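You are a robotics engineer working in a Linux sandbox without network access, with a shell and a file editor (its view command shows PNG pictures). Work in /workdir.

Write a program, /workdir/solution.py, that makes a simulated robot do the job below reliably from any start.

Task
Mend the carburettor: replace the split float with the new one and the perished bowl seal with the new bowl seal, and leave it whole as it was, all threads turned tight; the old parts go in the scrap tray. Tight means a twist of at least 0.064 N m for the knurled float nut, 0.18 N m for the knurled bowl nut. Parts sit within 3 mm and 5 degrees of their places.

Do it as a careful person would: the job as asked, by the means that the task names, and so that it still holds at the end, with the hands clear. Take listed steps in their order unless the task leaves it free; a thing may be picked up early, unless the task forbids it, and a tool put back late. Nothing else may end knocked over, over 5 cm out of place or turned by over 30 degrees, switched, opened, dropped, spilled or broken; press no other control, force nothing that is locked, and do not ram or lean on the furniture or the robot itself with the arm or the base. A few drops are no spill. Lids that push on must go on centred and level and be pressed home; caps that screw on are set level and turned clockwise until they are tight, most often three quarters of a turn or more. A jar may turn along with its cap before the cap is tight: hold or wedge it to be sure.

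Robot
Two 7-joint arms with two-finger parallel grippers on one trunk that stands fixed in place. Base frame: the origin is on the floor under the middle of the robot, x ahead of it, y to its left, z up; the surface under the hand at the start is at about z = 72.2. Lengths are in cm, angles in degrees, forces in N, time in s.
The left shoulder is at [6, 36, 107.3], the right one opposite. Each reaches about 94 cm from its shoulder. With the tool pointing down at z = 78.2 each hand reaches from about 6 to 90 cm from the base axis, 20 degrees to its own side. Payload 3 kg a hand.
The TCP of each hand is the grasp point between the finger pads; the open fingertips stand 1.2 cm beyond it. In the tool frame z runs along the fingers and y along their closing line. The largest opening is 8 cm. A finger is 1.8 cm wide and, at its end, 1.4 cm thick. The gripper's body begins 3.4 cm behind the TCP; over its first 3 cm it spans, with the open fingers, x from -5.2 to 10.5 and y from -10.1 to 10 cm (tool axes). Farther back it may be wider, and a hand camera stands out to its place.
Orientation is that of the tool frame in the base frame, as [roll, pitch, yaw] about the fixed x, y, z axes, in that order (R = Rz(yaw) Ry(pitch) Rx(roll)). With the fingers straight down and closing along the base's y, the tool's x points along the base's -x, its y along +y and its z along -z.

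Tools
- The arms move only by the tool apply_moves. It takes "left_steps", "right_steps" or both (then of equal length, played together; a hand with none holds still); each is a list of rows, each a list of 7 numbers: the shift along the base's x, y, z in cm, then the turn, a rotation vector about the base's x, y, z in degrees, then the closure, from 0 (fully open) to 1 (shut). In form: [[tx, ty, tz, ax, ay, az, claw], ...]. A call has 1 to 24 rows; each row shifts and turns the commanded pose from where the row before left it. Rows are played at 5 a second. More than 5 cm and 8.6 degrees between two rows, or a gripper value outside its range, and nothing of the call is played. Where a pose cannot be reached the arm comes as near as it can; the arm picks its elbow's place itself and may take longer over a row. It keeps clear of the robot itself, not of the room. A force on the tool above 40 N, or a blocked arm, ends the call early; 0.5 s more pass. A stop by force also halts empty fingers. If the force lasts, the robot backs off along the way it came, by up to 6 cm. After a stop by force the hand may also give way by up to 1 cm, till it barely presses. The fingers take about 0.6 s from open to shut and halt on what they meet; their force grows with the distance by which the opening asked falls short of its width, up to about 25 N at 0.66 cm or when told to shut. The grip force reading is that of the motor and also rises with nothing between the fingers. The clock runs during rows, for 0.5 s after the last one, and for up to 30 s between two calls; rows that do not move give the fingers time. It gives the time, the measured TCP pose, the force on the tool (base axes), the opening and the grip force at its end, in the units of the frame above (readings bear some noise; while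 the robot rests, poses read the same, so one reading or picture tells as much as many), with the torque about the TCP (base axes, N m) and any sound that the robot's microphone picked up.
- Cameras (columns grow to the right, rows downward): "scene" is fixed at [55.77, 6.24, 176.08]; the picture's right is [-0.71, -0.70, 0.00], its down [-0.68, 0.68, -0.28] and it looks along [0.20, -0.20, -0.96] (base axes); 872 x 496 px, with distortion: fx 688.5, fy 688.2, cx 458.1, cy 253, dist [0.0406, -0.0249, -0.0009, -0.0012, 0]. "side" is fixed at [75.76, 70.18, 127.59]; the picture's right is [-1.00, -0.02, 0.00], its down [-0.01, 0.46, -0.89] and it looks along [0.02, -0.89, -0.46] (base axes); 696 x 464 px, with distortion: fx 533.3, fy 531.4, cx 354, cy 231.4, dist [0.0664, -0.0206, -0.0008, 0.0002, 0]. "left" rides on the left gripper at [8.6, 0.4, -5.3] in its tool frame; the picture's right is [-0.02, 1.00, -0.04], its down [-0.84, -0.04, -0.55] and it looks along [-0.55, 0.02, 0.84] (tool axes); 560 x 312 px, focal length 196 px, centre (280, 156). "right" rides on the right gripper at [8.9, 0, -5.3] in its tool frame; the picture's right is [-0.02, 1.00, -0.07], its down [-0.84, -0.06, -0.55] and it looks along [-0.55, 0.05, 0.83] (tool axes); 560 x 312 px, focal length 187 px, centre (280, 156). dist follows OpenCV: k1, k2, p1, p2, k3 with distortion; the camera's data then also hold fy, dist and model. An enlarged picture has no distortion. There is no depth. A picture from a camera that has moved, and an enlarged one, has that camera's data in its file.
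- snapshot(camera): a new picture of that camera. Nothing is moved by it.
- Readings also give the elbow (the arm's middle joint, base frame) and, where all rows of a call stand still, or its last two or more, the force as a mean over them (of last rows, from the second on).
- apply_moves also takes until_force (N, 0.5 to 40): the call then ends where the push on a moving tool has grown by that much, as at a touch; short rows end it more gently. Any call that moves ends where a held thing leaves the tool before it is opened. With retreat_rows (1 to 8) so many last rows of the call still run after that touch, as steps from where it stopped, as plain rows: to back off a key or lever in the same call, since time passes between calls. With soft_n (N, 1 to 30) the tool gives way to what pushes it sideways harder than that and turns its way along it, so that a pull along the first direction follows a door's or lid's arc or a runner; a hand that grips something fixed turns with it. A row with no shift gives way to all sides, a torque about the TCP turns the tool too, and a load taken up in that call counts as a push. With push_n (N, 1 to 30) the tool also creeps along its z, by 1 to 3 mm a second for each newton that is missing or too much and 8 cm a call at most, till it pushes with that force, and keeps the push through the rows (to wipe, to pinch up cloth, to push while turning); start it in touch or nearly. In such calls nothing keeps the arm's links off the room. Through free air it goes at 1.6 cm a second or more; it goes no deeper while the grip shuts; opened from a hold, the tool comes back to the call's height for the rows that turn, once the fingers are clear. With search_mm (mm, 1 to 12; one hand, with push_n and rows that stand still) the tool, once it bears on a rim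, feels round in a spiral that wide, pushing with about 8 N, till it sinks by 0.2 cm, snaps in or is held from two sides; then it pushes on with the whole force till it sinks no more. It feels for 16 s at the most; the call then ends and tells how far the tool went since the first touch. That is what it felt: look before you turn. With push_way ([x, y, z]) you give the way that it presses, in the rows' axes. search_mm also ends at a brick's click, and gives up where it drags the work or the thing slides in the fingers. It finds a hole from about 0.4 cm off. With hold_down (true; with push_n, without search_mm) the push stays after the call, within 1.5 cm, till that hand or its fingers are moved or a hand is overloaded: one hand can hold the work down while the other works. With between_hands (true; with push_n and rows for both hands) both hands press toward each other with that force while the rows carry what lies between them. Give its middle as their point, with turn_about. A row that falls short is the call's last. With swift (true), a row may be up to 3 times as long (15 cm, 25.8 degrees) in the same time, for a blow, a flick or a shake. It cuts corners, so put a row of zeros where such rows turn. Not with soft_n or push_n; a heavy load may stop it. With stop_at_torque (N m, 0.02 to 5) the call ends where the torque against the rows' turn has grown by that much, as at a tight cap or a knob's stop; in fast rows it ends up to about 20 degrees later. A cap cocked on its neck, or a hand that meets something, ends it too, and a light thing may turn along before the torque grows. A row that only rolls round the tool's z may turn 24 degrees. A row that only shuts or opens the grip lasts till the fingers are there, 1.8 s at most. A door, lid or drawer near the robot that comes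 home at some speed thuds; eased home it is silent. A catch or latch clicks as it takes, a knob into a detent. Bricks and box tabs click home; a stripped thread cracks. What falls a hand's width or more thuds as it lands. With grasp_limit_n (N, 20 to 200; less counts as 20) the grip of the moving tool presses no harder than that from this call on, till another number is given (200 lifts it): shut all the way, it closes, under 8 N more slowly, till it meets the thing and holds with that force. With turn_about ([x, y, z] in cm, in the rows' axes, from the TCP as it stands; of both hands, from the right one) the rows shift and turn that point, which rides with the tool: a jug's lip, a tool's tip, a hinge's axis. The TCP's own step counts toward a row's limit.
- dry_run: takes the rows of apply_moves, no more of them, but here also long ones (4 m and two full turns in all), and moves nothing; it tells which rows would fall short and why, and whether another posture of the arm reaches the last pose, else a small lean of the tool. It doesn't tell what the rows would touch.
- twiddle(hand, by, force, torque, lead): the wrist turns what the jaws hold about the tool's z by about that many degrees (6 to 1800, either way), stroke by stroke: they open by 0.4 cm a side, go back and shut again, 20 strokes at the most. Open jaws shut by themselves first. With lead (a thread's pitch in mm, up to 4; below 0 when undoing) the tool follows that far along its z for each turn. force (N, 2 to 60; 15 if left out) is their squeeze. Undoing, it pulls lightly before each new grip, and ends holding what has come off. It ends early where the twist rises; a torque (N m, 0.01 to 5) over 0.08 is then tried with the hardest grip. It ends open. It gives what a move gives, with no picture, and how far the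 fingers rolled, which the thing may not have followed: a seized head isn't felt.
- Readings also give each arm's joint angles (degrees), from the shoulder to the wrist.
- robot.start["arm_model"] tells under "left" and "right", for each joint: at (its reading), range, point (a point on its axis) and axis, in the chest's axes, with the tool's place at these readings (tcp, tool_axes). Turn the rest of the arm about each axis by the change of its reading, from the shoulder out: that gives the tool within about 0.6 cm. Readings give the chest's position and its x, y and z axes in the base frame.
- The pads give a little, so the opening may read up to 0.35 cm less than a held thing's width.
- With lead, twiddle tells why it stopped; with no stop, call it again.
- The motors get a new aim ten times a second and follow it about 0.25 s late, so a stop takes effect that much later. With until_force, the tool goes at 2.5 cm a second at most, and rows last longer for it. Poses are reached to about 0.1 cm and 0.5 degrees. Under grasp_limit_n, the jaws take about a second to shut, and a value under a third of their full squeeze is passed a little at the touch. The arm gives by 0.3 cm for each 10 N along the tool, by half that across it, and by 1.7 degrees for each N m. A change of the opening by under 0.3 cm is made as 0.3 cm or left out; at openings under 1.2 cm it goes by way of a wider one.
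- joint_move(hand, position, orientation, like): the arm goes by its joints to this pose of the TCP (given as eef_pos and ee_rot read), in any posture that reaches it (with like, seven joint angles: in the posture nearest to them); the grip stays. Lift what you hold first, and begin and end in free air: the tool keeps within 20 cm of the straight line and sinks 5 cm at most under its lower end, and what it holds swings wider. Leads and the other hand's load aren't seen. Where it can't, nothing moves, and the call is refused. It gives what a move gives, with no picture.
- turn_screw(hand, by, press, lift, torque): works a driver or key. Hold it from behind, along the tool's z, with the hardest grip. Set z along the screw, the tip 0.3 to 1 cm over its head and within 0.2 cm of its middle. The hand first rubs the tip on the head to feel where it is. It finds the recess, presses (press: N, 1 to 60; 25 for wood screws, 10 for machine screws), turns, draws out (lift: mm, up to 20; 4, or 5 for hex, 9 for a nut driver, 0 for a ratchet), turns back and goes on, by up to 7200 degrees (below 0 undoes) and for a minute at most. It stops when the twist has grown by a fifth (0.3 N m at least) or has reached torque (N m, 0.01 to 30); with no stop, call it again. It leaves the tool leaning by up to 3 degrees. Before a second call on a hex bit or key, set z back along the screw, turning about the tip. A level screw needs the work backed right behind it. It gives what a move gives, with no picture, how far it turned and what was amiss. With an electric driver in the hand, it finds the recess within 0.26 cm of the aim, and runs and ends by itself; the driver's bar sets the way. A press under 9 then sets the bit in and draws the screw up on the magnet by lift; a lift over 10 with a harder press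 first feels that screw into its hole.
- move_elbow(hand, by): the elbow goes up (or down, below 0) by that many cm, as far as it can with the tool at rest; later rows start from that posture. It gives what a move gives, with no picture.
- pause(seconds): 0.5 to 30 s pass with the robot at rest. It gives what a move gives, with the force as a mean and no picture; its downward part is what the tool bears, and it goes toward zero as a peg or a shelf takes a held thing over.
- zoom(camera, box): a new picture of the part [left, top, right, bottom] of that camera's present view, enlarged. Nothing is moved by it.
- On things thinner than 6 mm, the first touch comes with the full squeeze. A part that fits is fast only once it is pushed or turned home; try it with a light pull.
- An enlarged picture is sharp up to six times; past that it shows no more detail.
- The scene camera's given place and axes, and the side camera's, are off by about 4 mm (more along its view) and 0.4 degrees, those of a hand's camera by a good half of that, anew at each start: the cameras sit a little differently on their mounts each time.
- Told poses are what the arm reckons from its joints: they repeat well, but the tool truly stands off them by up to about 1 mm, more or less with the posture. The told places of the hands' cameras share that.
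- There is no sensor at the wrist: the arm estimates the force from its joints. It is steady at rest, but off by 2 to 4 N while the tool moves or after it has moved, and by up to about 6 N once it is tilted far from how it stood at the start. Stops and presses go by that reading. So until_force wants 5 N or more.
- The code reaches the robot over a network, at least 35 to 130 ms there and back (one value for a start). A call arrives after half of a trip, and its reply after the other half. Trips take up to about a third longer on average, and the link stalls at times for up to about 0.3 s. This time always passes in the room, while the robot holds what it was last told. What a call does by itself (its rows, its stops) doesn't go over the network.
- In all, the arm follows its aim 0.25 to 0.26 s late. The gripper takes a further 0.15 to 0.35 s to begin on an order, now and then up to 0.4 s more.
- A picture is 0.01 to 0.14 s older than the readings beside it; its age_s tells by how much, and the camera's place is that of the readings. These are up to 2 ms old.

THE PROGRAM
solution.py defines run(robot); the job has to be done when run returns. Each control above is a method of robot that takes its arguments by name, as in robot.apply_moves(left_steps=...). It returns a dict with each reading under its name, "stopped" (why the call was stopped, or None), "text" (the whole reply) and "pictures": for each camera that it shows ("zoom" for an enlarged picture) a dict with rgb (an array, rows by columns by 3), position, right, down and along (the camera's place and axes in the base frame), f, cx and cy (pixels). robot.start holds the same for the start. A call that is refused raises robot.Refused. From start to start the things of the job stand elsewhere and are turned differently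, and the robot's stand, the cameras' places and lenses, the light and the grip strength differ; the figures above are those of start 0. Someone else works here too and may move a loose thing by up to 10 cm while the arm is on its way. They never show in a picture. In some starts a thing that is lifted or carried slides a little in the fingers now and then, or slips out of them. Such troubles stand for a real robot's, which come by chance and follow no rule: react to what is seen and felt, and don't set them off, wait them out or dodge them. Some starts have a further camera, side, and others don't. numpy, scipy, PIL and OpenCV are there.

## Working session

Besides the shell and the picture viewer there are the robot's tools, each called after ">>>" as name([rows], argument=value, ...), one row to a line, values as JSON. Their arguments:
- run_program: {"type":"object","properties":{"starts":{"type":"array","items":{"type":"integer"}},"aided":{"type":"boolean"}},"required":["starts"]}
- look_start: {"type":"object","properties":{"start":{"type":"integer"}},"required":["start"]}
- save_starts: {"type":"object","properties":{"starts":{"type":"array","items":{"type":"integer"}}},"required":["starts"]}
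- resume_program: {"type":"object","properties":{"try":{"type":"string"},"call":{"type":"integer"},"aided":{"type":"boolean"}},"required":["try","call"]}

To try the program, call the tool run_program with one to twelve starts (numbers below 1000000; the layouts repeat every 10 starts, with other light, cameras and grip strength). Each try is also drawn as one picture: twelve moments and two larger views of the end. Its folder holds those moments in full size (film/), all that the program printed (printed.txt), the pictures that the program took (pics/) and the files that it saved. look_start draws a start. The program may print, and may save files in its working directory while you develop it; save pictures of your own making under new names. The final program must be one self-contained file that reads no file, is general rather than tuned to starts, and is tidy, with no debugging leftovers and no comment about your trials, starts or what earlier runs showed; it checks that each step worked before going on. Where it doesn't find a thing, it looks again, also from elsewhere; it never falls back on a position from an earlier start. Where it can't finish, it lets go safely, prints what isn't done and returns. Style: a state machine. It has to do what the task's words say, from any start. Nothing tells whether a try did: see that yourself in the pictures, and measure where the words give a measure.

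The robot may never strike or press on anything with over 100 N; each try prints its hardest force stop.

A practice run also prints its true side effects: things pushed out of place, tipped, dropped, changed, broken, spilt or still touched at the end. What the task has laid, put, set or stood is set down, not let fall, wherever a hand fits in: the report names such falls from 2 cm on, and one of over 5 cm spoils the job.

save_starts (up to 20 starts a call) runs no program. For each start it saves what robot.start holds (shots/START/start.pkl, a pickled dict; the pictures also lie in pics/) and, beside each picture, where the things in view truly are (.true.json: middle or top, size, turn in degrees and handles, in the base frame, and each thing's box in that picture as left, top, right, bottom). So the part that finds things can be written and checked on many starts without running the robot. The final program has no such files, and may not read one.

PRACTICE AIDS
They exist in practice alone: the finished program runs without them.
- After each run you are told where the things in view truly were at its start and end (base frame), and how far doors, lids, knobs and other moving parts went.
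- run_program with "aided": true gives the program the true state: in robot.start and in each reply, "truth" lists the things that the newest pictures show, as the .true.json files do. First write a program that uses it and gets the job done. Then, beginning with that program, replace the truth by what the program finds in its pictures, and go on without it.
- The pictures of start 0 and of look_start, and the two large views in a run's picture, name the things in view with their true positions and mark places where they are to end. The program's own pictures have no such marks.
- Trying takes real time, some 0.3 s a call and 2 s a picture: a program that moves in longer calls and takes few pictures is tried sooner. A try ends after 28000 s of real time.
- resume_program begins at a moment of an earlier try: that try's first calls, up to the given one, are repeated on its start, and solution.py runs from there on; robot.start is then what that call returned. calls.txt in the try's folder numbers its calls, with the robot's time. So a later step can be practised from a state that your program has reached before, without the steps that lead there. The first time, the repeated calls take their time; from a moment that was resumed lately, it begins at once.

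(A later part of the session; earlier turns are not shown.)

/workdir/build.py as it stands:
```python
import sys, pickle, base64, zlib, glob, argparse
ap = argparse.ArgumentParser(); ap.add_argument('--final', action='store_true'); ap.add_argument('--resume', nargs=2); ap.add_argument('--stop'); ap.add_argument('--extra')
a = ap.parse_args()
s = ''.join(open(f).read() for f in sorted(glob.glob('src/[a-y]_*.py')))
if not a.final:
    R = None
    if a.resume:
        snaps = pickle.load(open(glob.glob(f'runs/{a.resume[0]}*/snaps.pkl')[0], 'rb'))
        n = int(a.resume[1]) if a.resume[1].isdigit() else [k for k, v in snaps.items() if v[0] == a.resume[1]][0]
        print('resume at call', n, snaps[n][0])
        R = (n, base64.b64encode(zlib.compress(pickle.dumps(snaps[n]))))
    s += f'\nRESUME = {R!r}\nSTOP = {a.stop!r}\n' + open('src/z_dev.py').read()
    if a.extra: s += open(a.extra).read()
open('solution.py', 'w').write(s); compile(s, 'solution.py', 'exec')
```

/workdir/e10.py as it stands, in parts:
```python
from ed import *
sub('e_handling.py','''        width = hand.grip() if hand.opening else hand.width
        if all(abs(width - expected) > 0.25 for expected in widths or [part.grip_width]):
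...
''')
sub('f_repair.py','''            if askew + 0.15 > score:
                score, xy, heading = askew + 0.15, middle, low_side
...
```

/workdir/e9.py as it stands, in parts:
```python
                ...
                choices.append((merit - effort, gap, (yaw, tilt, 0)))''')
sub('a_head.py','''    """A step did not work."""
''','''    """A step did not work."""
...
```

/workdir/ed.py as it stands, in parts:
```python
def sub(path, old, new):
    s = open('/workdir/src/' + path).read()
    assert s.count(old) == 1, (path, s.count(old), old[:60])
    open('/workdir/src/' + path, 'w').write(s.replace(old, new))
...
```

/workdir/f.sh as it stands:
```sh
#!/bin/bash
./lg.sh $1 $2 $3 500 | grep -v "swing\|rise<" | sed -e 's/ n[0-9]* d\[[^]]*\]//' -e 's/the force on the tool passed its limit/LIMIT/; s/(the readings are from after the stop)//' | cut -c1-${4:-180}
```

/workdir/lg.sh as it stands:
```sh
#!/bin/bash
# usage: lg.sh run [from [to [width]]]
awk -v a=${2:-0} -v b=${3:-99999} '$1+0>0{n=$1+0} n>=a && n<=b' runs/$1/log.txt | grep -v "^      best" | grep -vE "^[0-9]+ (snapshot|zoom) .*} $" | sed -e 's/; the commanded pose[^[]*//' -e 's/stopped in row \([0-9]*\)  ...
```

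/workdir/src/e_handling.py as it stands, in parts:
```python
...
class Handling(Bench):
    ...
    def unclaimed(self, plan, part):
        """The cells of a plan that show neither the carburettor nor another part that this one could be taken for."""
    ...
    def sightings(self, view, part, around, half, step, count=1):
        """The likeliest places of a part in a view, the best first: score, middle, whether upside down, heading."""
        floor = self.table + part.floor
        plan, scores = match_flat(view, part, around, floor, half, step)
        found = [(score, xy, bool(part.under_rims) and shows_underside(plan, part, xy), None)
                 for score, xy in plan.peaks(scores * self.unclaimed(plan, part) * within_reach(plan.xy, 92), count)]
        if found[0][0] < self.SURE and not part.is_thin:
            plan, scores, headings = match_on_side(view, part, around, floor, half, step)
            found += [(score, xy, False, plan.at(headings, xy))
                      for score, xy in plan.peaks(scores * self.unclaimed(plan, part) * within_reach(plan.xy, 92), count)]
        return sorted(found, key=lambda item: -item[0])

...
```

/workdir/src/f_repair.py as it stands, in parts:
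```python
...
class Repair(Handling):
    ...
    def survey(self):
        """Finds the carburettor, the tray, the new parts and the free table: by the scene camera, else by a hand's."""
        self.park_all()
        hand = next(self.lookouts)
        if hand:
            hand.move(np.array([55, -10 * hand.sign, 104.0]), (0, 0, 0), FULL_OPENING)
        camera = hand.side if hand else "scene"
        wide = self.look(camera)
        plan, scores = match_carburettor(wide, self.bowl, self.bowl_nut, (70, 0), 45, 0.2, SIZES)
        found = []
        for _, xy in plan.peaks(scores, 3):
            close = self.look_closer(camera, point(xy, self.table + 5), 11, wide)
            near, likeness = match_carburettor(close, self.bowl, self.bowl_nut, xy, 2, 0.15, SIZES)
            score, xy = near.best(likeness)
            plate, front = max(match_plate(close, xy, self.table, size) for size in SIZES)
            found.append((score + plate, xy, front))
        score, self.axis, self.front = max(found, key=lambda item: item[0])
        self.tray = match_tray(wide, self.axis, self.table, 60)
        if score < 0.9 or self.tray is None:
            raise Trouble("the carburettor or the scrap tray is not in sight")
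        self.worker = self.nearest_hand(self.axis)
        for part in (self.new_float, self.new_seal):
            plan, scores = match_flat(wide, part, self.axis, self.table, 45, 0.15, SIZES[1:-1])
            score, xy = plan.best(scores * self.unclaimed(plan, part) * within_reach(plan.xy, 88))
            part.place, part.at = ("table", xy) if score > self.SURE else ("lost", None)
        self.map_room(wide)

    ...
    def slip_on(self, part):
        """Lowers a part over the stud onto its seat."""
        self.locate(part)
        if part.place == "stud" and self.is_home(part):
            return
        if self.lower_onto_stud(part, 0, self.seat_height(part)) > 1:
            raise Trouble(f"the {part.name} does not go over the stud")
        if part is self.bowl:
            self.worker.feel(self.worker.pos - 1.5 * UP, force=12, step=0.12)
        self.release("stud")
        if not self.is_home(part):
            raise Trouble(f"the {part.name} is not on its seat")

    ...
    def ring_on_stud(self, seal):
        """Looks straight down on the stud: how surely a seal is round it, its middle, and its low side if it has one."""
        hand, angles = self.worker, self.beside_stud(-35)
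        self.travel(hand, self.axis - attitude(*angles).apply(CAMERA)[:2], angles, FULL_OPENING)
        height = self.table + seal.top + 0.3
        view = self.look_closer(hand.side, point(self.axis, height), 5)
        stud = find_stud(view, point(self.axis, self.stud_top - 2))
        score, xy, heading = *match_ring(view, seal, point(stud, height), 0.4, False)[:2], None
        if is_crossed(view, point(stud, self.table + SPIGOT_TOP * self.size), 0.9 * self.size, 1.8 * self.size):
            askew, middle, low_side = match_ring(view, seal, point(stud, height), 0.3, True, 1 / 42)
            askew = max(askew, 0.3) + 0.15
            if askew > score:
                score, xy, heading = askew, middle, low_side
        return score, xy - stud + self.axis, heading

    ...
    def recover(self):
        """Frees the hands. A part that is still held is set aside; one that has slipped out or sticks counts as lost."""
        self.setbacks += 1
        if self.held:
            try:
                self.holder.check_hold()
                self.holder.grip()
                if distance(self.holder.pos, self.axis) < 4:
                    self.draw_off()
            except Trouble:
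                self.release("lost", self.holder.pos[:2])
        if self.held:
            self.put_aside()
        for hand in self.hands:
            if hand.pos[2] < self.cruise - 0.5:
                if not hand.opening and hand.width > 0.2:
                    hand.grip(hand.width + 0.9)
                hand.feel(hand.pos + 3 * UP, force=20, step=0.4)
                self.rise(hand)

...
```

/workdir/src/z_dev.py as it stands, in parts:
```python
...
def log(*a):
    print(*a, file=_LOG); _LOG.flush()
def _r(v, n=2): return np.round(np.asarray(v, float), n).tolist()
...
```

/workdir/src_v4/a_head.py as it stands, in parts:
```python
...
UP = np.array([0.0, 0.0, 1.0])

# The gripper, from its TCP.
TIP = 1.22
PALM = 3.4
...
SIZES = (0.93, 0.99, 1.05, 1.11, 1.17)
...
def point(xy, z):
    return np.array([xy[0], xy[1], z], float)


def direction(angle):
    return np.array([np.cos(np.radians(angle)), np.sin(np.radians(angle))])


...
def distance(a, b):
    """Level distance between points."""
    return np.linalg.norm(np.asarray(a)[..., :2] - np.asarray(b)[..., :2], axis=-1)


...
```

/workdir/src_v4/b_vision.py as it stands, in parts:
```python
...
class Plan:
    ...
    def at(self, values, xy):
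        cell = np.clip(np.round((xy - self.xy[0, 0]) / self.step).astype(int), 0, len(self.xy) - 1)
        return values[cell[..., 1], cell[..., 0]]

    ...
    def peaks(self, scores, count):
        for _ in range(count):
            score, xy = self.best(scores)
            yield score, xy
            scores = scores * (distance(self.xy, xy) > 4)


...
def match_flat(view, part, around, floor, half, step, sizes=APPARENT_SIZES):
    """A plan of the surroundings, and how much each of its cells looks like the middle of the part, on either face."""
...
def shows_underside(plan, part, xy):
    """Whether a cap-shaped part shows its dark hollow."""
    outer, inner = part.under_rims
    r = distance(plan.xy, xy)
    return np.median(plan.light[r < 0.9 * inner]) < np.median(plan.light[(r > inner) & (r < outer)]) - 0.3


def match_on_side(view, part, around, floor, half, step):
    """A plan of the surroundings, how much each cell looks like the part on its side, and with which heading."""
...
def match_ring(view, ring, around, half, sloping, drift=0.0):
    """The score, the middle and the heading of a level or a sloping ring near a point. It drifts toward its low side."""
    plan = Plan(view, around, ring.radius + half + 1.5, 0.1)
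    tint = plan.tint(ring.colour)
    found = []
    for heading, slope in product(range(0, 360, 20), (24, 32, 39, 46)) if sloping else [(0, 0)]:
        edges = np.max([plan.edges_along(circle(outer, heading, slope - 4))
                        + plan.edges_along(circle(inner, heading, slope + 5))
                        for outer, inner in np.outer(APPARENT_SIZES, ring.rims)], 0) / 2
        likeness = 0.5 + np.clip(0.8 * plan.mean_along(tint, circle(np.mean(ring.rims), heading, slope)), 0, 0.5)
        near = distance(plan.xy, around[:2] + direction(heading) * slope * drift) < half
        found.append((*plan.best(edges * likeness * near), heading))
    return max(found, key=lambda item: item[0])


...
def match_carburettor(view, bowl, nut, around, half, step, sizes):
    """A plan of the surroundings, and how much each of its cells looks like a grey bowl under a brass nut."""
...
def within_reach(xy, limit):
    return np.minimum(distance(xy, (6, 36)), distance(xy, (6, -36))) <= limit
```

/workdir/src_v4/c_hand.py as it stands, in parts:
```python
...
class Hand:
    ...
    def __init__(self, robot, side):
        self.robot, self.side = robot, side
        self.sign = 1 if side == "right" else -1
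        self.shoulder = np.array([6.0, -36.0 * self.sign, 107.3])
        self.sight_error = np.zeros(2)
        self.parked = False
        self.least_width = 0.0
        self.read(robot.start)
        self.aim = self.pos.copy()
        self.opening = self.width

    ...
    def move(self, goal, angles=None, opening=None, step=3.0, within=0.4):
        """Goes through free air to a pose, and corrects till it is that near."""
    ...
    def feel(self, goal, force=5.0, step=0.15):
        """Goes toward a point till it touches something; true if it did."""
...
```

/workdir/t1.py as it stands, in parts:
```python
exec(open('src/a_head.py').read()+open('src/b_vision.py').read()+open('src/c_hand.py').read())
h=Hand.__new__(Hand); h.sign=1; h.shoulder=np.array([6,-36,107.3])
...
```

```bash
cd /workdir && grep -l "passed its limit" runs/05*/log.txt runs/04[5-9]*/log.txt 2>/dev/null | head -30; grep -h "passed its limit" runs/051*/log.txt runs/045*/log.txt | cut -c1-260
```

```text
runs/050_start1/log.txt
runs/051_start0/log.txt
runs/051_start7/log.txt
runs/051_start9/log.txt
runs/045_start26/log.txt
runs/046_start5/log.txt
runs/047_start0/log.txt
runs/047_start13/log.txt
runs/047_start26/log.txt
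runs/047_start4/log.txt
runs/048_start18/log.txt
runs/048_start26/log.txt
runs/048_start5/log.txt
runs/048_start7/log.txt
runs/049_start7/log.txt
474 826.1 feel<press_seal<pull_seal R n22 d[0.01, -0.02, -2.84] o4.7 {'until_force': 29} p [71.17, -14.51, 80.23] a [116.0, -34.7, 0.1] F [-2.1, 0.4, 3.3] w 4.66 g 0.2 q [23, 47, 2, 91, -48, 53, -58] stopped in row 17 (right hand): the force on the tool passed
485 874.3 grip<release<slip_on R n1 d[0.0, 0.0, 0.0] o2.6  p [72.7, -8.4, 86.0] a [22.5, -0.1, -0.0] F [0.1, 0.9, 0.3] w 1.8 g 2.4 q [11, 46, 14, 83, -13, 53, 7] stopped in row 1 (right hand): the force on the tool passed its limit at 56 N (the readings are fr
418 658.8 move<glide<pick L n6 d[0.01, 0.03, -12.92] o2.5  p [67.66, 50.42, 76.37] a [-164.0, 0.3, 0.0] F [-2.3, -1.1, 0.8] w 2.42 g 0.1 q [-38, 46, 25, 104, -31, 37, -158] stopped in row 6 (left hand): the force on the tool passed its limit at 43 N (the readi
!!!!! TROUBLE scrap the perished seal the left hand was stopped: stopped in row 6 (left hand): the force on the tool passed its limit at 43 N (the readings are from after the stop); the commanded pose is now the measured one
426 667.4 move<glide<pick L n6 d[-0.05, -0.02, -12.97] o2.5  p [67.76, 50.54, 76.33] a [-164.5, -0.2, -0.1] F [-2.9, -2.6, 3.9] w 2.42 g 0.1 q [-38, 46, 25, 104, -31, 36, -158] stopped in row 6 (left hand): the force on the tool passed its limit at 61 N (the r
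!!!!! TROUBLE scrap the perished seal the left hand was stopped: stopped in row 6 (left hand): the force on the tool passed its limit at 61 N (the readings are from after the stop); the commanded pose is now the measured one
434 676.4 move<glide<pick L n6 d[-0.02, 0.03, -12.94] o2.5  p [68.52, 50.89, 76.34] a [-144.4, 0.3, -0.1] F [-2.3, -1.0, 3.1] w 2.42 g 0.2 q [-35, 46, 22, 102, -27, 37, -141] stopped in row 6 (left hand): the force on the tool passed its limit at 46 N (the rea
!!!!! TROUBLE scrap the perished seal the left hand was stopped: stopped in row 6 (left hand): the force on the tool passed its limit at 46 N (the readings are from after the stop); the commanded pose is now the measured one
442 685.4 move<glide<pick L n6 d[0.0, 0.01, -12.92] o2.5  p [67.75, 50.51, 76.34] a [-164.4, 0.2, -0.2] F [-2.3, -2.3, 2.4] w 2.42 g 0.1 q [-37, 46, 25, 104, -31, 37, -158] stopped in row 6 (left hand): the force on the tool passed its limit at 40 N (the readi
!!!!! TROUBLE scrap the perished seal the left hand was stopped: stopped in row 6 (left hand): the force on the tool passed its limit at 40 N (the readings are from after the stop); the commanded pose is now the measured one
485 744.1 move<glide<pick L n6 d[0.03, -0.04, -12.96] o2.5  p [71.05, 52.82, 76.37] a [-114.0, 0.1, 0.0] F [-2.8, -0.5, 3.5] w 2.42 g 0.5 q [-28, 48, 14, 96, -17, 38, -118] stopped in row 6 (left hand): the force on the tool passed its limit at 56 N (the readi
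!!!!! TROUBLE scrap the perished seal the left hand was stopped: stopped in row 6 (left hand): the force on the tool passed its limit at 56 N (the readings are from after the stop); the commanded pose is now the measured one
154 285.6 roll<unscrew<remove R n12 d[0.0, 0.0, 0.12] o0.0  p [74.7, -0.78, 84.59] a [162.4, -0.0, 0.4] F [-1.6, 1.9, 2.5] w 1.91 g 41.0 q [12, 61, 25, 61, -25, 63, -125] stopped in row 12 (right hand): the force on the tool passed its limit at 40 N (the readi
!!!!! TROUBLE take off the float nut the right hand was stopped: stopped in row 12 (right hand): the force on the tool passed its limit at 40 N (the readings are from after the stop); the commanded pose is now the measured one
```

```bash
cd /workdir && grep -l "at 56 N" runs/051*/log.txt; ./f.sh 051_start9 478 492 230; ./f.sh 051_start0 478 492 230
```

```text
runs/051_start7/log.txt
runs/051_start9/log.txt
  SPOT OS 0.48 table [68.68,53.91] floor 0.0  None
480 travel<approach<pick L o2.5  p [70.98,52.93,88.75] a [-114,0.1,0.1] F [-0.9,-0.9,-0.1] w 2.42   [OS [72.4,52.4,87.1] t88 y73]
482 zoom look_closer<examine<spot_part {'camera': 'left','box': [130,40,362,169]}  [OS [72.5,52.4,87.1] t88 y73]
  SPOT OS 0.45 table [68.68,53.91] floor 0.0  None
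485 move<glide<pick L o2.5  p [71.05,52.82,76.37] a [-114,0.1,0] F [-2.8,-0.5,3.5] w 2.42 r6 LIMIT at 56 N [float bowl [66.9,55.1,73.1] t0 y-53] [OS [72.6,52.3,74.7] t90 y72]
!!!!! TROUBLE scrap the perished seal the left hand was stopped: r6 LIMIT at 56 N 
486 feel<recover<let_go L o2.5 uf20 p [71.17,52.79,79.35] a [-114,0.1,0.1] F [-1.5,-1.3,1.3] w 2.42   [float bowl [66.8,55.1,73.1] t0 y-53] [OS [72.7,52.2,77.7] t90 y72]
487 move<glide<rise L o2.5  p [71.17,52.75,88.73] a [-114,0.1,0.1] F [-1.4,-1.2,-0.1] w 2.42   [OS [72.7,52.2,87.1] t90 y72]
488 move<glide<rise L o2.5  p [71.13,52.76,94.72] a [-113.9,0.1,0.1] F [-2.1,-1.8,1.5] w 2.42   [OS [72.7,52.2,93.1] t89 y72]
478 feel<lower<grip_across R o6.0 uf5.0 p [71.28,-14.86,79.83] a [115.8,-40,-0.2] F [-1.5,-1.9,-0.4] w 6.06  
479 feel<lower<grip_across R o6.0 uf5.0 p [71.25,-14.88,78.59] a [115.8,-40,-0.2] F [-1.3,0.2,2.2] w 6.06  
480 grip<hold<grip_across R o0.0  p [71.27,-14.86,78.61] a [115.8,-40,-0.2] F [-1.1,0.3,2.2] w 5.15   [OS [71.1,-14.6,78.6] t0 y-142]
481 feel<pull_seal R o0.0 uf30 p [71.26,-14.87,82.99] a [115.8,-40,-0.2] F [-0.9,0.5,-2.3] w 5.15   [OS [71.1,-14.6,83] t0 y-142]
482 move<pull_seal R o0.0  p [71.08,-14.92,82.67] a [88.3,37.4,-0.3] F [-0.7,-0.8,2.2] w 5.15   [OS [71.1,-14.8,82.9] t77 y-179]
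483 move<pull_seal R o0.0  p [71.13,-15.98,82.65] a [88.1,44.3,0.3] F [-0.8,-1.4,2.4] w 2.34   [OS [71.1,-15.8,81.9] t84 y-180]
484 move<pull_seal R o0.0  p [70.77,-25.83,85.12] a [88.1,-39.8,0.1] F [-1.1,0.6,-0.5] w 2.32   [OS [70.8,-26.5,84.9] t1 y-168]
485 move<glide<travel R o0.0  p [70.75,-25.83,85.64] a [87.8,-40,-0.3] F [-1.3,-0.6,-1.1] w 2.32   [OS [70.7,-26.5,85.5] t0 y-168]
486 travel<set_down<put_aside R o0.0  p [55.87,-22.41,82.94] a [125.5,-40,-0.2] F [-0.8,-0.3,-0.9] w 2.32   [OS [56.3,-23,82.7] t1 y-130]
487 move<glide<set_down R o0.0  p [55.79,-22.39,76.88] a [125.6,-39.9,-0.1] F [-2.2,0.7,1.3] w 2.3   [OS [56.3,-23,76.4] t1 y-130]
488 feel<lower<lower R o0.0 uf5.0 p [55.84,-22.36,74.08] a [125.6,-39.9,-0.1] F [-1.4,-0.9,1.2] w 2.3   [OS [56.3,-23,73.6] t1 y-130]
489 feel<lower<set_down R o0.0 uf5.0 p [55.81,-22.38,73.67] a [125.6,-39.9,-0.1] F [-2.2,-0.1,1.1] w 2.3 r5 TOUCH[OS [56.3,-23,73.2] t1 y-130]
490 feel<lower<set_down R o0.0 uf5.0 p [55.81,-22.39,73.67] a [125.6,-39.9,-0.1] F [-1.9,0.3,0.9] w 2.3 r3 TOUCH
491 grip<release<put_aside R o6.5  p [55.81,-22.39,73.67] a [125.6,-39.9,-0.1] F [-1.6,0.4,0.8] w 6.58   [OS [56.3,-22.9,72.4] t0 y-129]
492 move<glide<rise R o6.5  p [55.82,-22.4,89.1] a [125.7,-39.8,0] F [-1.1,-0.6,-0.8] w 6.58  
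```

```bash
cd /workdir && ./f.sh 045_start26 146 160 230
```

```text
146 move<swivel<unscrew R o3.2  p [74.82,-0.73,84.4] a [-70.3,-0.3,0.1] F [0.6,0.8,1] w 3.1  
147 grip<grip_nut<unscrew R o0.0  p [74.77,-0.72,84.4] a [-70.3,-0.2,-0.5] F [-2.3,-1.1,1.8] w 1.94  
148 roll<unscrew<remove R o0.0  p [74.76,-0.76,84.46] a [-142.1,-0.1,-0] F [-0.4,0.3,0.8] w 1.94  
149 feel<is_on_thread<unscrew R o0.0 uf6.5 p [74.76,-0.76,84.46] a [-142.3,-0.1,0.1] F [-0.7,-0.7,0.3] w 1.94 r5 TOUCH
150 grip<unscrew<remove R o3.2  p [74.77,-0.76,84.48] a [-142.3,-0.1,0.1] F [0,-0.5,1] w 3.13  
151 roll<swivel<unscrew R o3.2  p [74.81,-0.79,84.51] a [-71.5,-0.3,-0.1] F [-1.1,-0.9,1.6] w 3.13  
152 move<swivel<unscrew R o3.2  p [74.75,-0.76,84.46] a [-70.1,0.2,0] F [-0.1,-0.4,1.2] w 3.13  
153 grip<grip_nut<unscrew R o0.0  p [74.76,-0.75,84.45] a [-70,0.2,-0.1] F [0.6,-0.1,0.9] w 1.91  
154 roll<unscrew<remove R o0.0  p [74.7,-0.78,84.59] a [162.4,-0,0.4] F [-1.6,1.9,2.5] w 1.91 r12 LIMIT at 40 N 
!!!!! TROUBLE take off the float nut the right hand was stopped: r12 LIMIT at 40 N 
155 grip<recover<<module> R o2.8  p [74.7,-0.78,84.6] a [162.4,-0,0.5] F [-1.5,-0.2,2.5] w 2.81  
156 feel<recover R o2.8 uf20 p [74.72,-0.81,87.61] a [162.4,-0,0.5] F [-0.6,-1,1.1] w 2.81  
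===== take off the float nut call 157 axis [74.76,-0.74] table 72.79 size 1.104 front 174.0 real 351
158 travel<straddle<unscrew R o3.6  p [74.75,-0.78,91.01] a [108.7,-0,0.2] F [-1,0.1,1] w 3.6  
159 move<straddle<unscrew R o3.6  p [74.78,-0.72,88.85] a [109,-0,0.2] F [-0.1,-0.5,1.9] w 3.6  
160 feel<lower<straddle R o3.6 uf5.0 p [74.76,-0.74,83.92] a [109,-0,0.2] F [-0.1,0.7,1.6] w 3.6  
```

```bash
cd /workdir && grep -n "at 56 N" runs/051_start7/log.txt | cut -c1-80; ./f.sh 051_start7 476 494 230
```

```text
588:485 874.3 grip<release<slip_on R n1 d[0.0, 0.0, 0.0] o2.6  p [72.7, -8.4, 86
476 grip<hold<pick R o0.0  p [75.2,-39.27,74.21] a [-2.6,-0.1,-0.1] F [-0.5,-0.3,1.3] w 1.73   [fibre washer [75.1,-39.3,73.2] t0 y-122]
477 move<glide<travel R o0.0  p [75.1,-39.22,76.6] a [-2.7,-0.2,-0.1] F [-0.3,-0.3,1.9] w 1.73   [fibre washer [75.1,-39.3,75.5] t0 y-122]
478 travel<lower_onto_stud<_o R o0.0  p [72.54,-8.53,88.5] a [22.5,0.3,-0.4] F [0.1,0.4,0.3] w 1.73   [fibre washer [72.5,-8.6,87.4] t1 y-97]
479 move<lower_onto_stud<_o R o0.0  p [72.59,-8.36,88.51] a [22.5,-0.1,0.1] F [0.2,-0.7,0.8] w 1.73   [fibre washer [72.6,-8.4,87.5] t0 y-97]
480 move<lower_onto_stud<_o R o0.0  p [72.59,-8.36,88.5] a [22.5,-0.1,0.1] F [0.3,-0.7,0.7] w 1.73  
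481 move<lower_onto_stud<_o R o0.0  p [72.63,-8.52,88.49] a [22.5,-0.1,0.1] F [-0.2,-0.2,0.1] w 1.73   [fibre washer [72.6,-8.6,87.5] t0 y-97]
482 move<lower_onto_stud<_o R o0.0  p [72.51,-8.46,88.5] a [22.5,-0.1,0.1] F [0.4,-0.1,0.1] w 1.73   [fibre washer [72.5,-8.5,87.4] t0 y-97]
483 feel<lower<lower R o0.0 uf5.0 p [72.68,-8.41,86.64] a [22.5,-0.1,0.1] F [0.3,1.3,1.2] w 1.73   [fibre washer [72.7,-8.5,85.6] t0 y-97]
484 feel<lower<lower_onto_stud R o0.0 uf5.0 p [72.68,-8.39,86.01] a [22.5,-0.1,0.1] F [0.3,-0.1,1.3] w 1.73 r8 TOUCH[fibre washer [72.7,-8.5,85] t0 y-97]
  ONTO fibre washer -0.04
485 grip<release<slip_on R o2.6  p [72.7,-8.4,86] a [22.5,-0.1,-0] F [0.1,0.9,0.3] w 1.8 r1 LIMIT at 56 N [NS [72.6,-8.6,80.1] t0 y-156] [float bowl [72.6,-8.5,82.5] t0 y-106] [fibre washer [72.7,-8.5,84.9] t0 y-87]
486 move<is_home<_h R o2.6  p [72.55,-8.45,89.32] a [22.5,-0.1,-0] F [-0.1,0.4,1.6] w 2.59   [fibre washer [72.7,-8.4,85] t0 y-87]
487 grip<is_home<_h R o1.2  p [72.55,-8.44,89.32] a [22.5,-0.1,-0] F [0.1,0.4,1.5] w 1.21  
488 move<is_home<_h R o1.2  p [72.58,-8.42,88.36] a [22.5,-0.1,-0] F [-0.9,-0.1,-0.3] w 1.21  
489 feel<lower<lower R o1.2 uf5.0 p [72.64,-8.39,87.12] a [22.5,-0.1,-0] F [-0.2,0.3,0.3] w 1.21  
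490 feel<lower<is_home R o1.2 uf5.0 p [72.6,-8.43,86.46] a [22.5,-0.1,-0] F [-0.4,-0.5,0.2] w 1.21 r8 TOUCH[fibre washer [72.7,-8.4,85] t0 y-88]
  HOME fibre washer -0.05
491 move<glide<rise R o1.2  p [72.62,-8.45,91.49] a [22.5,-0.1,-0] F [-0.2,0.3,0.7] w 1.21  
===== start the bowl nut call 491 axis [72.59,-8.44] table 72.99 size 1.133 front 170.0 real 1076
492 travel<approach<pick R o4.6  p [67.01,-34.38,91.52] a [91.7,-0.1,-0.1] F [0.6,0.9,1.3] w 4.61  
  SPOT bowl nut 0.68 table [67.02,-34.24] floor 0.0  None
```

```bash
cd /workdir && cp -r src src_v5 && cat > e20.py <<'EOF'
from ed import *
sub('b_vision.py', '"""The score, the middle and the heading of a level or a sloping ring near a point. It drifts toward its low side."""',
    '"""The score, middle and heading of a level or a sloping ring near a point. It drifts toward its low side."""')
sub('e_handling.py', '''        floor = self.table + part.floor
        plan, scores = match_flat(view, part, around, floor, half, step)
        found = [(score, xy, bool(part.under_rims) and shows_underside(plan, part, xy), None)
                 for score, xy in plan.peaks(scores * self.unclaimed(plan, part) * within_reach(plan.xy, 92), count)]
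        if found[0][0] < self.SURE and not part.is_thin:
            plan, scores, headings = match_on_side(view, part, around, floor, half, step)
            found += [(score, xy, False, plan.at(headings, xy))
                      for score, xy in plan.peaks(scores * self.unclaimed(plan, part) * within_reach(plan.xy, 92), count)]
''', '''        def peaks(plan, scores):
            return plan.peaks(scores * self.unclaimed(plan, part) * within_reach(plan.xy, 92), count)

        floor = self.table + part.floor
        flat, likeness = match_flat(view, part, around, floor, half, step)
        found = [(score, xy, bool(part.under_rims) and shows_underside(flat, part, xy), None)
                 for score, xy in peaks(flat, likeness)]
        if found[0][0] < self.SURE and not part.is_thin:
            on_side, likeness, headings = match_on_side(view, part, around, floor, half, step)
            found += [(score, xy, False, on_side.at(headings, xy)) for score, xy in peaks(on_side, likeness)]
''')
sub('f_repair.py', '"""Looks straight down on the stud: how surely a seal is round it, its middle, and its low side if it has one."""',
    '"""Looks straight down on the stud: how surely a seal is round it, its middle, and its low side if any."""')
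sub('f_repair.py', '"""Frees the hands. A part that is still held is set aside; one that has slipped out or sticks counts as lost."""',
    '"""Frees the hands. A part that is still held is set aside; one that slipped out or sticks counts as lost."""')
sub('f_repair.py', '''            self.worker.feel(self.worker.pos - 1.5 * UP, force=12, step=0.12)
''', '''            self.worker.feel(self.worker.pos - 1.5 * UP, force=12, step=0.12)
        elif part.is_thin:
            self.worker.move(self.worker.pos + 0.15 * UP)
''')
sub('a_head.py', '''# The gripper, from its TCP.
''', '''# The robot: its right shoulder, and the round area before it that is searched for the work.
SHOULDER = np.array([6.0, -36.0, 107.3])
WORK_MIDDLE = (70, 0)
WORK_RADIUS = 45

# The gripper, from its TCP.
''')
sub('b_vision.py', "return np.minimum(distance(xy, (6, 36)), distance(xy, (6, -36))) <= limit",
    "return np.minimum(distance(xy, SHOULDER), distance(xy, SHOULDER * (1, -1, 1))) <= limit")
sub('c_hand.py', "self.shoulder = np.array([6.0, -36.0 * self.sign, 107.3])", "self.shoulder = SHOULDER * (1, self.sign, 1)")
sub('f_repair.py', "match_carburettor(wide, self.bowl, self.bowl_nut, (70, 0), 45, 0.2, SIZES)", "match_carburettor(wide, self.bowl, self.bowl_nut, WORK_MIDDLE, WORK_RADIUS, 0.2, SIZES)")
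sub('f_repair.py', "match_flat(wide, part, self.axis, self.table, 45, 0.15, SIZES[1:-1])", "match_flat(wide, part, self.axis, self.table, WORK_RADIUS, 0.15, SIZES[1:-1])")
EOF
python3 e20.py && cat > x6.py <<'EOF'

# survey by a hand's camera
_init = Repair.__init__
def _i(self, robot):
    _init(self, robot); self.lookouts = cycle(self.hands)
Repair.__init__ = _i
EOF
python3 build.py --stop "take off the fibre washer" --extra x6.py; awk 'length > 120 {print FILENAME": "FNR": "length}' src/[a-g]_*.py
```

```text
(no output)
```

>>> run_program(starts=[0,1,2,3,4,5,6,7,8,9], aided=true)

```text
start 0: the program ran to its end; ended at 168 s after 98 calls; force stops 0; side effects: none; picture: runs/052_start0/film.png
truly, at the start (base frame, cm): new bowl seal middle [72.4, -37.3, 72.4], turned -91.0 degrees; new float middle [78.5, -31.0, 73.0], turned -96.0 degrees; float bowl middle [71.2, -14.6, 80.7], turned -105.0 degrees; knurled bowl nut middle [71.2, -14.6, 83.9], turned 50.0 degrees; perished bowl seal middle [71.2, -14.6, 78.6], turned -105.0 degrees; carb scrap top [88.2, 11.3, 72.6], turned -113.0 degrees
truly, at the end (base frame, cm): new bowl seal middle [72.4, -37.3, 72.4], turned -91.0 degrees; new float middle [78.5, -31.0, 73.0], turned -96.0 degrees; float bowl middle [71.2, -14.6, 80.7], turned -105.0 degrees; fibre washer middle [71.2, -14.6, 82.8], turned -105.0 degrees; knurled bowl nut middle [62.9, -30.8, 73.0], turned 101.0 degrees; perished bowl seal middle [71.2, -14.6, 78.6], turned -105.0 degrees; carb scrap top [88.2, 11.3, 72.6], turned -113.0 degrees
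real 214

start 1: the program ran to its end; ended at 161 s after 91 calls; force stops 0; side effects: none; picture: runs/052_start1/film.png
truly, at the start (base frame, cm): new bowl seal middle [79.2, -23.8, 71.6], turned -63.0 degrees; new float middle [70.2, -28.8, 72.2], turned -82.0 degrees; float bowl middle [74.6, -3.4, 80.2], turned -95.0 degrees; knurled bowl nut middle [74.6, -3.4, 83.5], turned -95.0 degrees; perished bowl seal middle [74.6, -3.4, 78.0], turned -95.0 degrees; carb scrap top [84.7, 21.8, 71.8], turned -111.0 degrees; scrap tray middle [84.7, 21.8, 72.5], turned -111.0 degrees; leaflet middle [100.5, -18.2, 84.2], turned -84.0 degrees
truly, at the end (base frame, cm): new bowl seal middle [79.2, -23.8, 71.6], turned -63.0 degrees; new float middle [70.2, -28.8, 72.2], turned -82.0 degrees; float bowl middle [74.6, -3.4, 80.3], turned -95.0 degrees; fibre washer middle [74.6, -3.4, 82.5], turned -95.0 degrees; knurled bowl nut middle [65.1, -19.3, 72.2], turned 28.0 degrees; perished bowl seal middle [74.6, -3.4, 78.0], turned -95.0 degrees; carb scrap top [84.7, 21.8, 71.8], turned -111.0 degrees; leaflet middle [100.5, -18.2, 84.2], turned -84.0 degrees
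real 218

start 2: the program ran to its end; ended at 159 s after 92 calls; force stops 0; side effects: none; picture: runs/052_start2/film.png
truly, at the start (base frame, cm): new bowl seal middle [72.9, -16.9, 72.5], turned -98.0 degrees; new float middle [75.3, 0.1, 73.1], turned -109.0 degrees; float bowl middle [73.9, 9.5, 81.3], turned -87.0 degrees; fibre washer middle [73.9, 9.5, 83.5], turned -87.0 degrees; knurled bowl nut middle [73.9, 9.5, 84.7], turned -17.0 degrees; perished bowl seal middle [73.9, 9.5, 79.0], turned -87.0 degrees; carb scrap top [81.5, 40.5, 72.8], turned -74.0 degrees
truly, at the end (base frame, cm): new bowl seal middle [72.9, -16.9, 72.5], turned -98.0 degrees; new float middle [75.3, 0.1, 73.1], turned -109.0 degrees; float bowl middle [73.9, 9.5, 81.3], turned -87.0 degrees; fibre washer middle [73.9, 9.5, 83.5], turned -87.0 degrees; knurled bowl nut middle [69.2, 27.5, 73.1], turned 112.0 degrees; perished bowl seal middle [73.9, 9.5, 79.0], turned -87.0 degrees; carb scrap top [81.5, 40.5, 72.8], turned -74.0 degrees; scrap tray middle [81.5, 40.5, 73.5], turned -74.0 degrees; leaflet middle [106.2, 9.8, 86.7], turned -99.0 degrees
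real 209

start 3: the program ran to its end; ended at 158 s after 100 calls; force stops 0; side effects: none; picture: runs/052_start3/film.png
truly, at the start (base frame, cm): new bowl seal middle [68.9, -19.8, 73.1], turned -70.0 degrees; new float middle [67.4, -6.0, 73.7], turned -85.0 degrees; float bowl middle [72.3, 8.7, 82.4], turned -88.0 degrees; fibre washer middle [72.3, 8.7, 84.8], turned -88.0 degrees; knurled bowl nut middle [72.3, 8.7, 85.9], turned 173.0 degrees; perished bowl seal middle [72.3, 8.7, 80.0], turned -88.0 degrees; carb scrap top [79.0, 36.0, 73.2], turned -102.0 degrees
truly, at the end (base frame, cm): new bowl seal middle [68.9, -19.8, 73.1], turned -70.0 degrees; new float middle [67.4, -6.0, 73.7], turned -85.0 degrees; float bowl middle [72.3, 8.7, 82.4], turned -88.0 degrees; fibre washer middle [72.3, 8.7, 84.8], turned -88.0 degrees; knurled bowl nut middle [64.9, 33.7, 73.7], turned 109.0 degrees; perished bowl seal middle [72.3, 8.7, 80.0], turned -88.0 degrees; carb scrap top [79.0, 36.0, 73.2], turned -102.0 degrees; scrap tray middle [79.0, 36.0, 73.9], turned -102.0 degrees
72 Trouble in 'take off the bowl nut': the part slipped out of the fingers
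real 204

start 4: the program ran to its end; ended at 143 s after 82 calls; force stops 0; side effects: none; picture: runs/052_start4/film.png
truly, at the start (base frame, cm): new bowl seal middle [73.2, -4.2, 72.9], turned -104.0 degrees; new float middle [78.4, 13.4, 73.5], turned -132.0 degrees; float bowl middle [72.4, 20.6, 81.8], turned -79.0 degrees; knurled bowl nut middle [72.4, 20.6, 85.1], turned 38.0 degrees; perished bowl seal middle [72.4, 20.6, 79.5], turned -79.0 degrees; carb scrap top [75.2, 51.0, 73.1], turned -67.0 degrees; scrap tray middle [75.2, 51.0, 73.7], turned -67.0 degrees
truly, at the end (base frame, cm): new bowl seal middle [73.2, -4.2, 72.9], turned -104.0 degrees; new float middle [78.4, 13.4, 73.5], turned -132.0 degrees; float bowl middle [72.4, 20.6, 81.8], turned -79.0 degrees; fibre washer middle [72.4, 20.6, 84.1], turned -79.0 degrees; knurled bowl nut middle [64.5, 37.8, 73.5], turned -129.0 degrees; perished bowl seal middle [72.4, 20.6, 79.5], turned -79.0 degrees; carb scrap top [75.2, 51.0, 73.1], turned -67.0 degrees; scrap tray middle [75.2, 51.0, 73.7], turned -67.0 degrees; leaflet middle [100.1, 18.8, 85.8], turned -79.0 degrees
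real 187

start 5: the program ran to its end; ended at 170 s after 96 calls; force stops 0; side effects: none; picture: runs/052_start5/film.png
truly, at the start (base frame, cm): new bowl seal middle [77.1, -29.1, 72.7], turned -109.0 degrees; new float middle [64.2, -29.9, 73.3], turned -91.0 degrees; float bowl middle [74.0, -7.5, 81.5], turned -99.0 degrees; fibre washer middle [74.0, -7.5, 83.8], turned -99.0 degrees; knurled bowl nut middle [74.0, -7.5, 84.8], turned -99.0 degrees; perished bowl seal middle [74.0, -7.5, 79.3], turned -99.0 degrees; carb scrap top [88.2, 16.1, 72.9], turned -88.0 degrees; scrap tray middle [88.2, 16.1, 73.7], turned -88.0 degrees
truly, at the end (base frame, cm): new bowl seal middle [77.1, -29.1, 72.7], turned -109.0 degrees; new float middle [64.2, -29.9, 73.3], turned -91.0 degrees; float bowl middle [74.0, -7.5, 81.5], turned -98.0 degrees; fibre washer middle [74.0, -7.5, 83.8], turned -98.0 degrees; knurled bowl nut middle [72.7, -39.7, 73.3], turned -63.0 degrees; perished bowl seal middle [74.0, -7.5, 79.3], turned -98.0 degrees; carb scrap top [88.2, 16.1, 72.9], turned -88.0 degrees; leaflet middle [104.0, -11.5, 86.0], turned -107.0 degrees
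real 228

start 6: the program ran to its end; ended at 158 s after 91 calls; force stops 0; side effects: none; picture: runs/052_start6/film.png
truly, at the start (base frame, cm): new bowl seal middle [70.4, -26.7, 73.0], turned -88.0 degrees; new float middle [78.1, -20.3, 73.6], turned -144.0 degrees; float bowl middle [74.8, -0.8, 82.1], turned -95.0 degrees; fibre washer middle [74.8, -0.8, 84.4], turned -95.0 degrees; knurled bowl nut middle [74.8, -0.8, 85.6], turned 88.0 degrees; perished bowl seal middle [74.8, -0.8, 79.7], turned -95.0 degrees; carb scrap top [85.9, 28.4, 73.1], turned -92.0 degrees
truly, at the end (base frame, cm): new bowl seal middle [70.4, -26.7, 73.0], turned -88.0 degrees; new float middle [78.1, -20.3, 73.6], turned -144.0 degrees; float bowl middle [74.8, -0.8, 82.1], turned -95.0 degrees; fibre washer middle [74.8, -0.8, 84.4], turned -95.0 degrees; knurled bowl nut middle [78.7, -32.7, 73.6], turned -164.0 degrees; perished bowl seal middle [74.8, -0.8, 79.7], turned -95.0 degrees; carb scrap top [85.9, 28.4, 73.1], turned -92.0 degrees; leaflet middle [103.0, -9.6, 86.1], turned -98.0 degrees
real 212

start 7: the program ran to its end; ended at 137 s after 83 calls; force stops 0; side effects: carb nut was dropped, not set down; picture: runs/052_start7/film.png
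truly, at the start (base frame, cm): new bowl seal middle [73.5, -24.8, 73.2], turned -85.0 degrees; new float middle [65.0, -23.9, 73.8], turned -87.0 degrees; float bowl middle [72.6, -8.5, 82.5], turned -99.0 degrees; fibre washer middle [72.6, -8.5, 85.0], turned -99.0 degrees; knurled bowl nut middle [72.6, -8.5, 86.1], turned 164.0 degrees; perished bowl seal middle [72.6, -8.5, 80.1], turned -99.0 degrees; carb scrap top [87.3, 18.7, 73.3], turned -83.0 degrees
truly, at the end (base frame, cm): new bowl seal middle [73.5, -24.8, 73.2], turned -85.0 degrees; new float middle [65.0, -23.9, 73.8], turned -87.0 degrees; float bowl middle [72.6, -8.5, 82.5], turned -99.0 degrees; fibre washer middle [72.6, -8.5, 85.0], turned -99.0 degrees; knurled bowl nut middle [72.3, -17.4, 73.8], turned 83.0 degrees; perished bowl seal middle [72.6, -8.5, 80.1], turned -99.0 degrees; carb scrap top [87.3, 18.7, 73.3], turned -83.0 degrees; leaflet middle [96.6, -19.2, 85.2], turned -113.0 degrees
75 Trouble in 'take off the bowl nut': the part slipped out of the fingers
real 176

start 8: the program ran to its end; ended at 174 s after 95 calls; force stops 0; side effects: none; picture: runs/052_start8/film.png
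truly, at the start (base frame, cm): new bowl seal middle [68.2, -29.1, 71.7], turned -69.0 degrees; new float middle [84.3, -12.5, 72.3], turned -110.0 degrees; float bowl middle [73.8, 0.5, 80.6], turned -95.0 degrees; knurled bowl nut middle [73.8, 0.5, 83.9], turned -95.0 degrees; perished bowl seal middle [73.8, 0.5, 78.3], turned -95.0 degrees; carb scrap top [84.0, 27.1, 71.9], turned -103.0 degrees
truly, at the end (base frame, cm): new bowl seal middle [68.2, -29.1, 71.7], turned -69.0 degrees; new float middle [84.3, -12.5, 72.3], turned -110.0 degrees; float bowl middle [73.8, 0.5, 80.6], turned -94.0 degrees; fibre washer middle [73.8, 0.5, 82.9], turned -94.0 degrees; knurled bowl nut middle [68.1, 18.5, 72.3], turned -41.0 degrees; perished bowl seal middle [73.8, 0.5, 78.3], turned -94.0 degrees; carb scrap top [84.0, 27.1, 71.9], turned -103.0 degrees; scrap tray middle [84.0, 27.1, 72.6], turned -103.0 degrees
real 235

start 9: the program ran to its end; ended at 142 s after 77 calls; force stops 0; side effects: none; picture: runs/052_start9/film.png
truly, at the start (base frame, cm): new bowl seal middle [80.2, -4.8, 71.2], turned -112.0 degrees; new float middle [70.8, -2.6, 71.8], turned -96.0 degrees; float bowl middle [73.7, 13.8, 80.0], turned -84.0 degrees; fibre washer middle [73.7, 13.8, 82.3], turned -84.0 degrees; knurled bowl nut middle [73.7, 13.8, 83.4], turned -76.0 degrees; perished bowl seal middle [73.7, 13.8, 77.7], turned -84.0 degrees; carb scrap top [81.5, 43.9, 71.4], turned -90.0 degrees
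truly, at the end (base frame, cm): new bowl seal middle [80.2, -4.8, 71.2], turned -112.0 degrees; new float middle [70.8, -2.6, 71.8], turned -96.0 degrees; float bowl middle [73.7, 13.8, 80.0], turned -84.0 degrees; fibre washer middle [73.7, 13.8, 82.3], turned -84.0 degrees; knurled bowl nut middle [67.5, 31.9, 71.8], turned -172.0 degrees; perished bowl seal middle [73.7, 13.8, 77.7], turned -84.0 degrees; carb scrap top [81.5, 43.9, 71.4], turned -90.0 degrees; scrap tray middle [81.5, 43.9, 72.1], turned -90.0 degrees; leaflet middle [104.4, 12.4, 83.3], turned -70.0 degrees
real 188
```

```bash
cd /workdir && cat > x7.py <<'EOF'

# aim beside the stud at each part's first try
import random
_on2 = Repair.lower_onto_stud; _done = set(); _rng = random.Random()
def _o2(self, part, *a):
    if part.name in _done: return _on2(self, part, *a)
    _done.add(part.name)
    off = _rng.uniform(0.15, 0.3) * direction(_rng.uniform(0, 360)); true = self.axis
    log('   OFFSET', part.name, _r(off))
    self.axis = true + off
    try: return _on2(self, part, *a)
    finally: self.axis = true
Repair.lower_onto_stud = _o2
EOF
python3 build.py --extra x7.py
```

```text
(no output)
```

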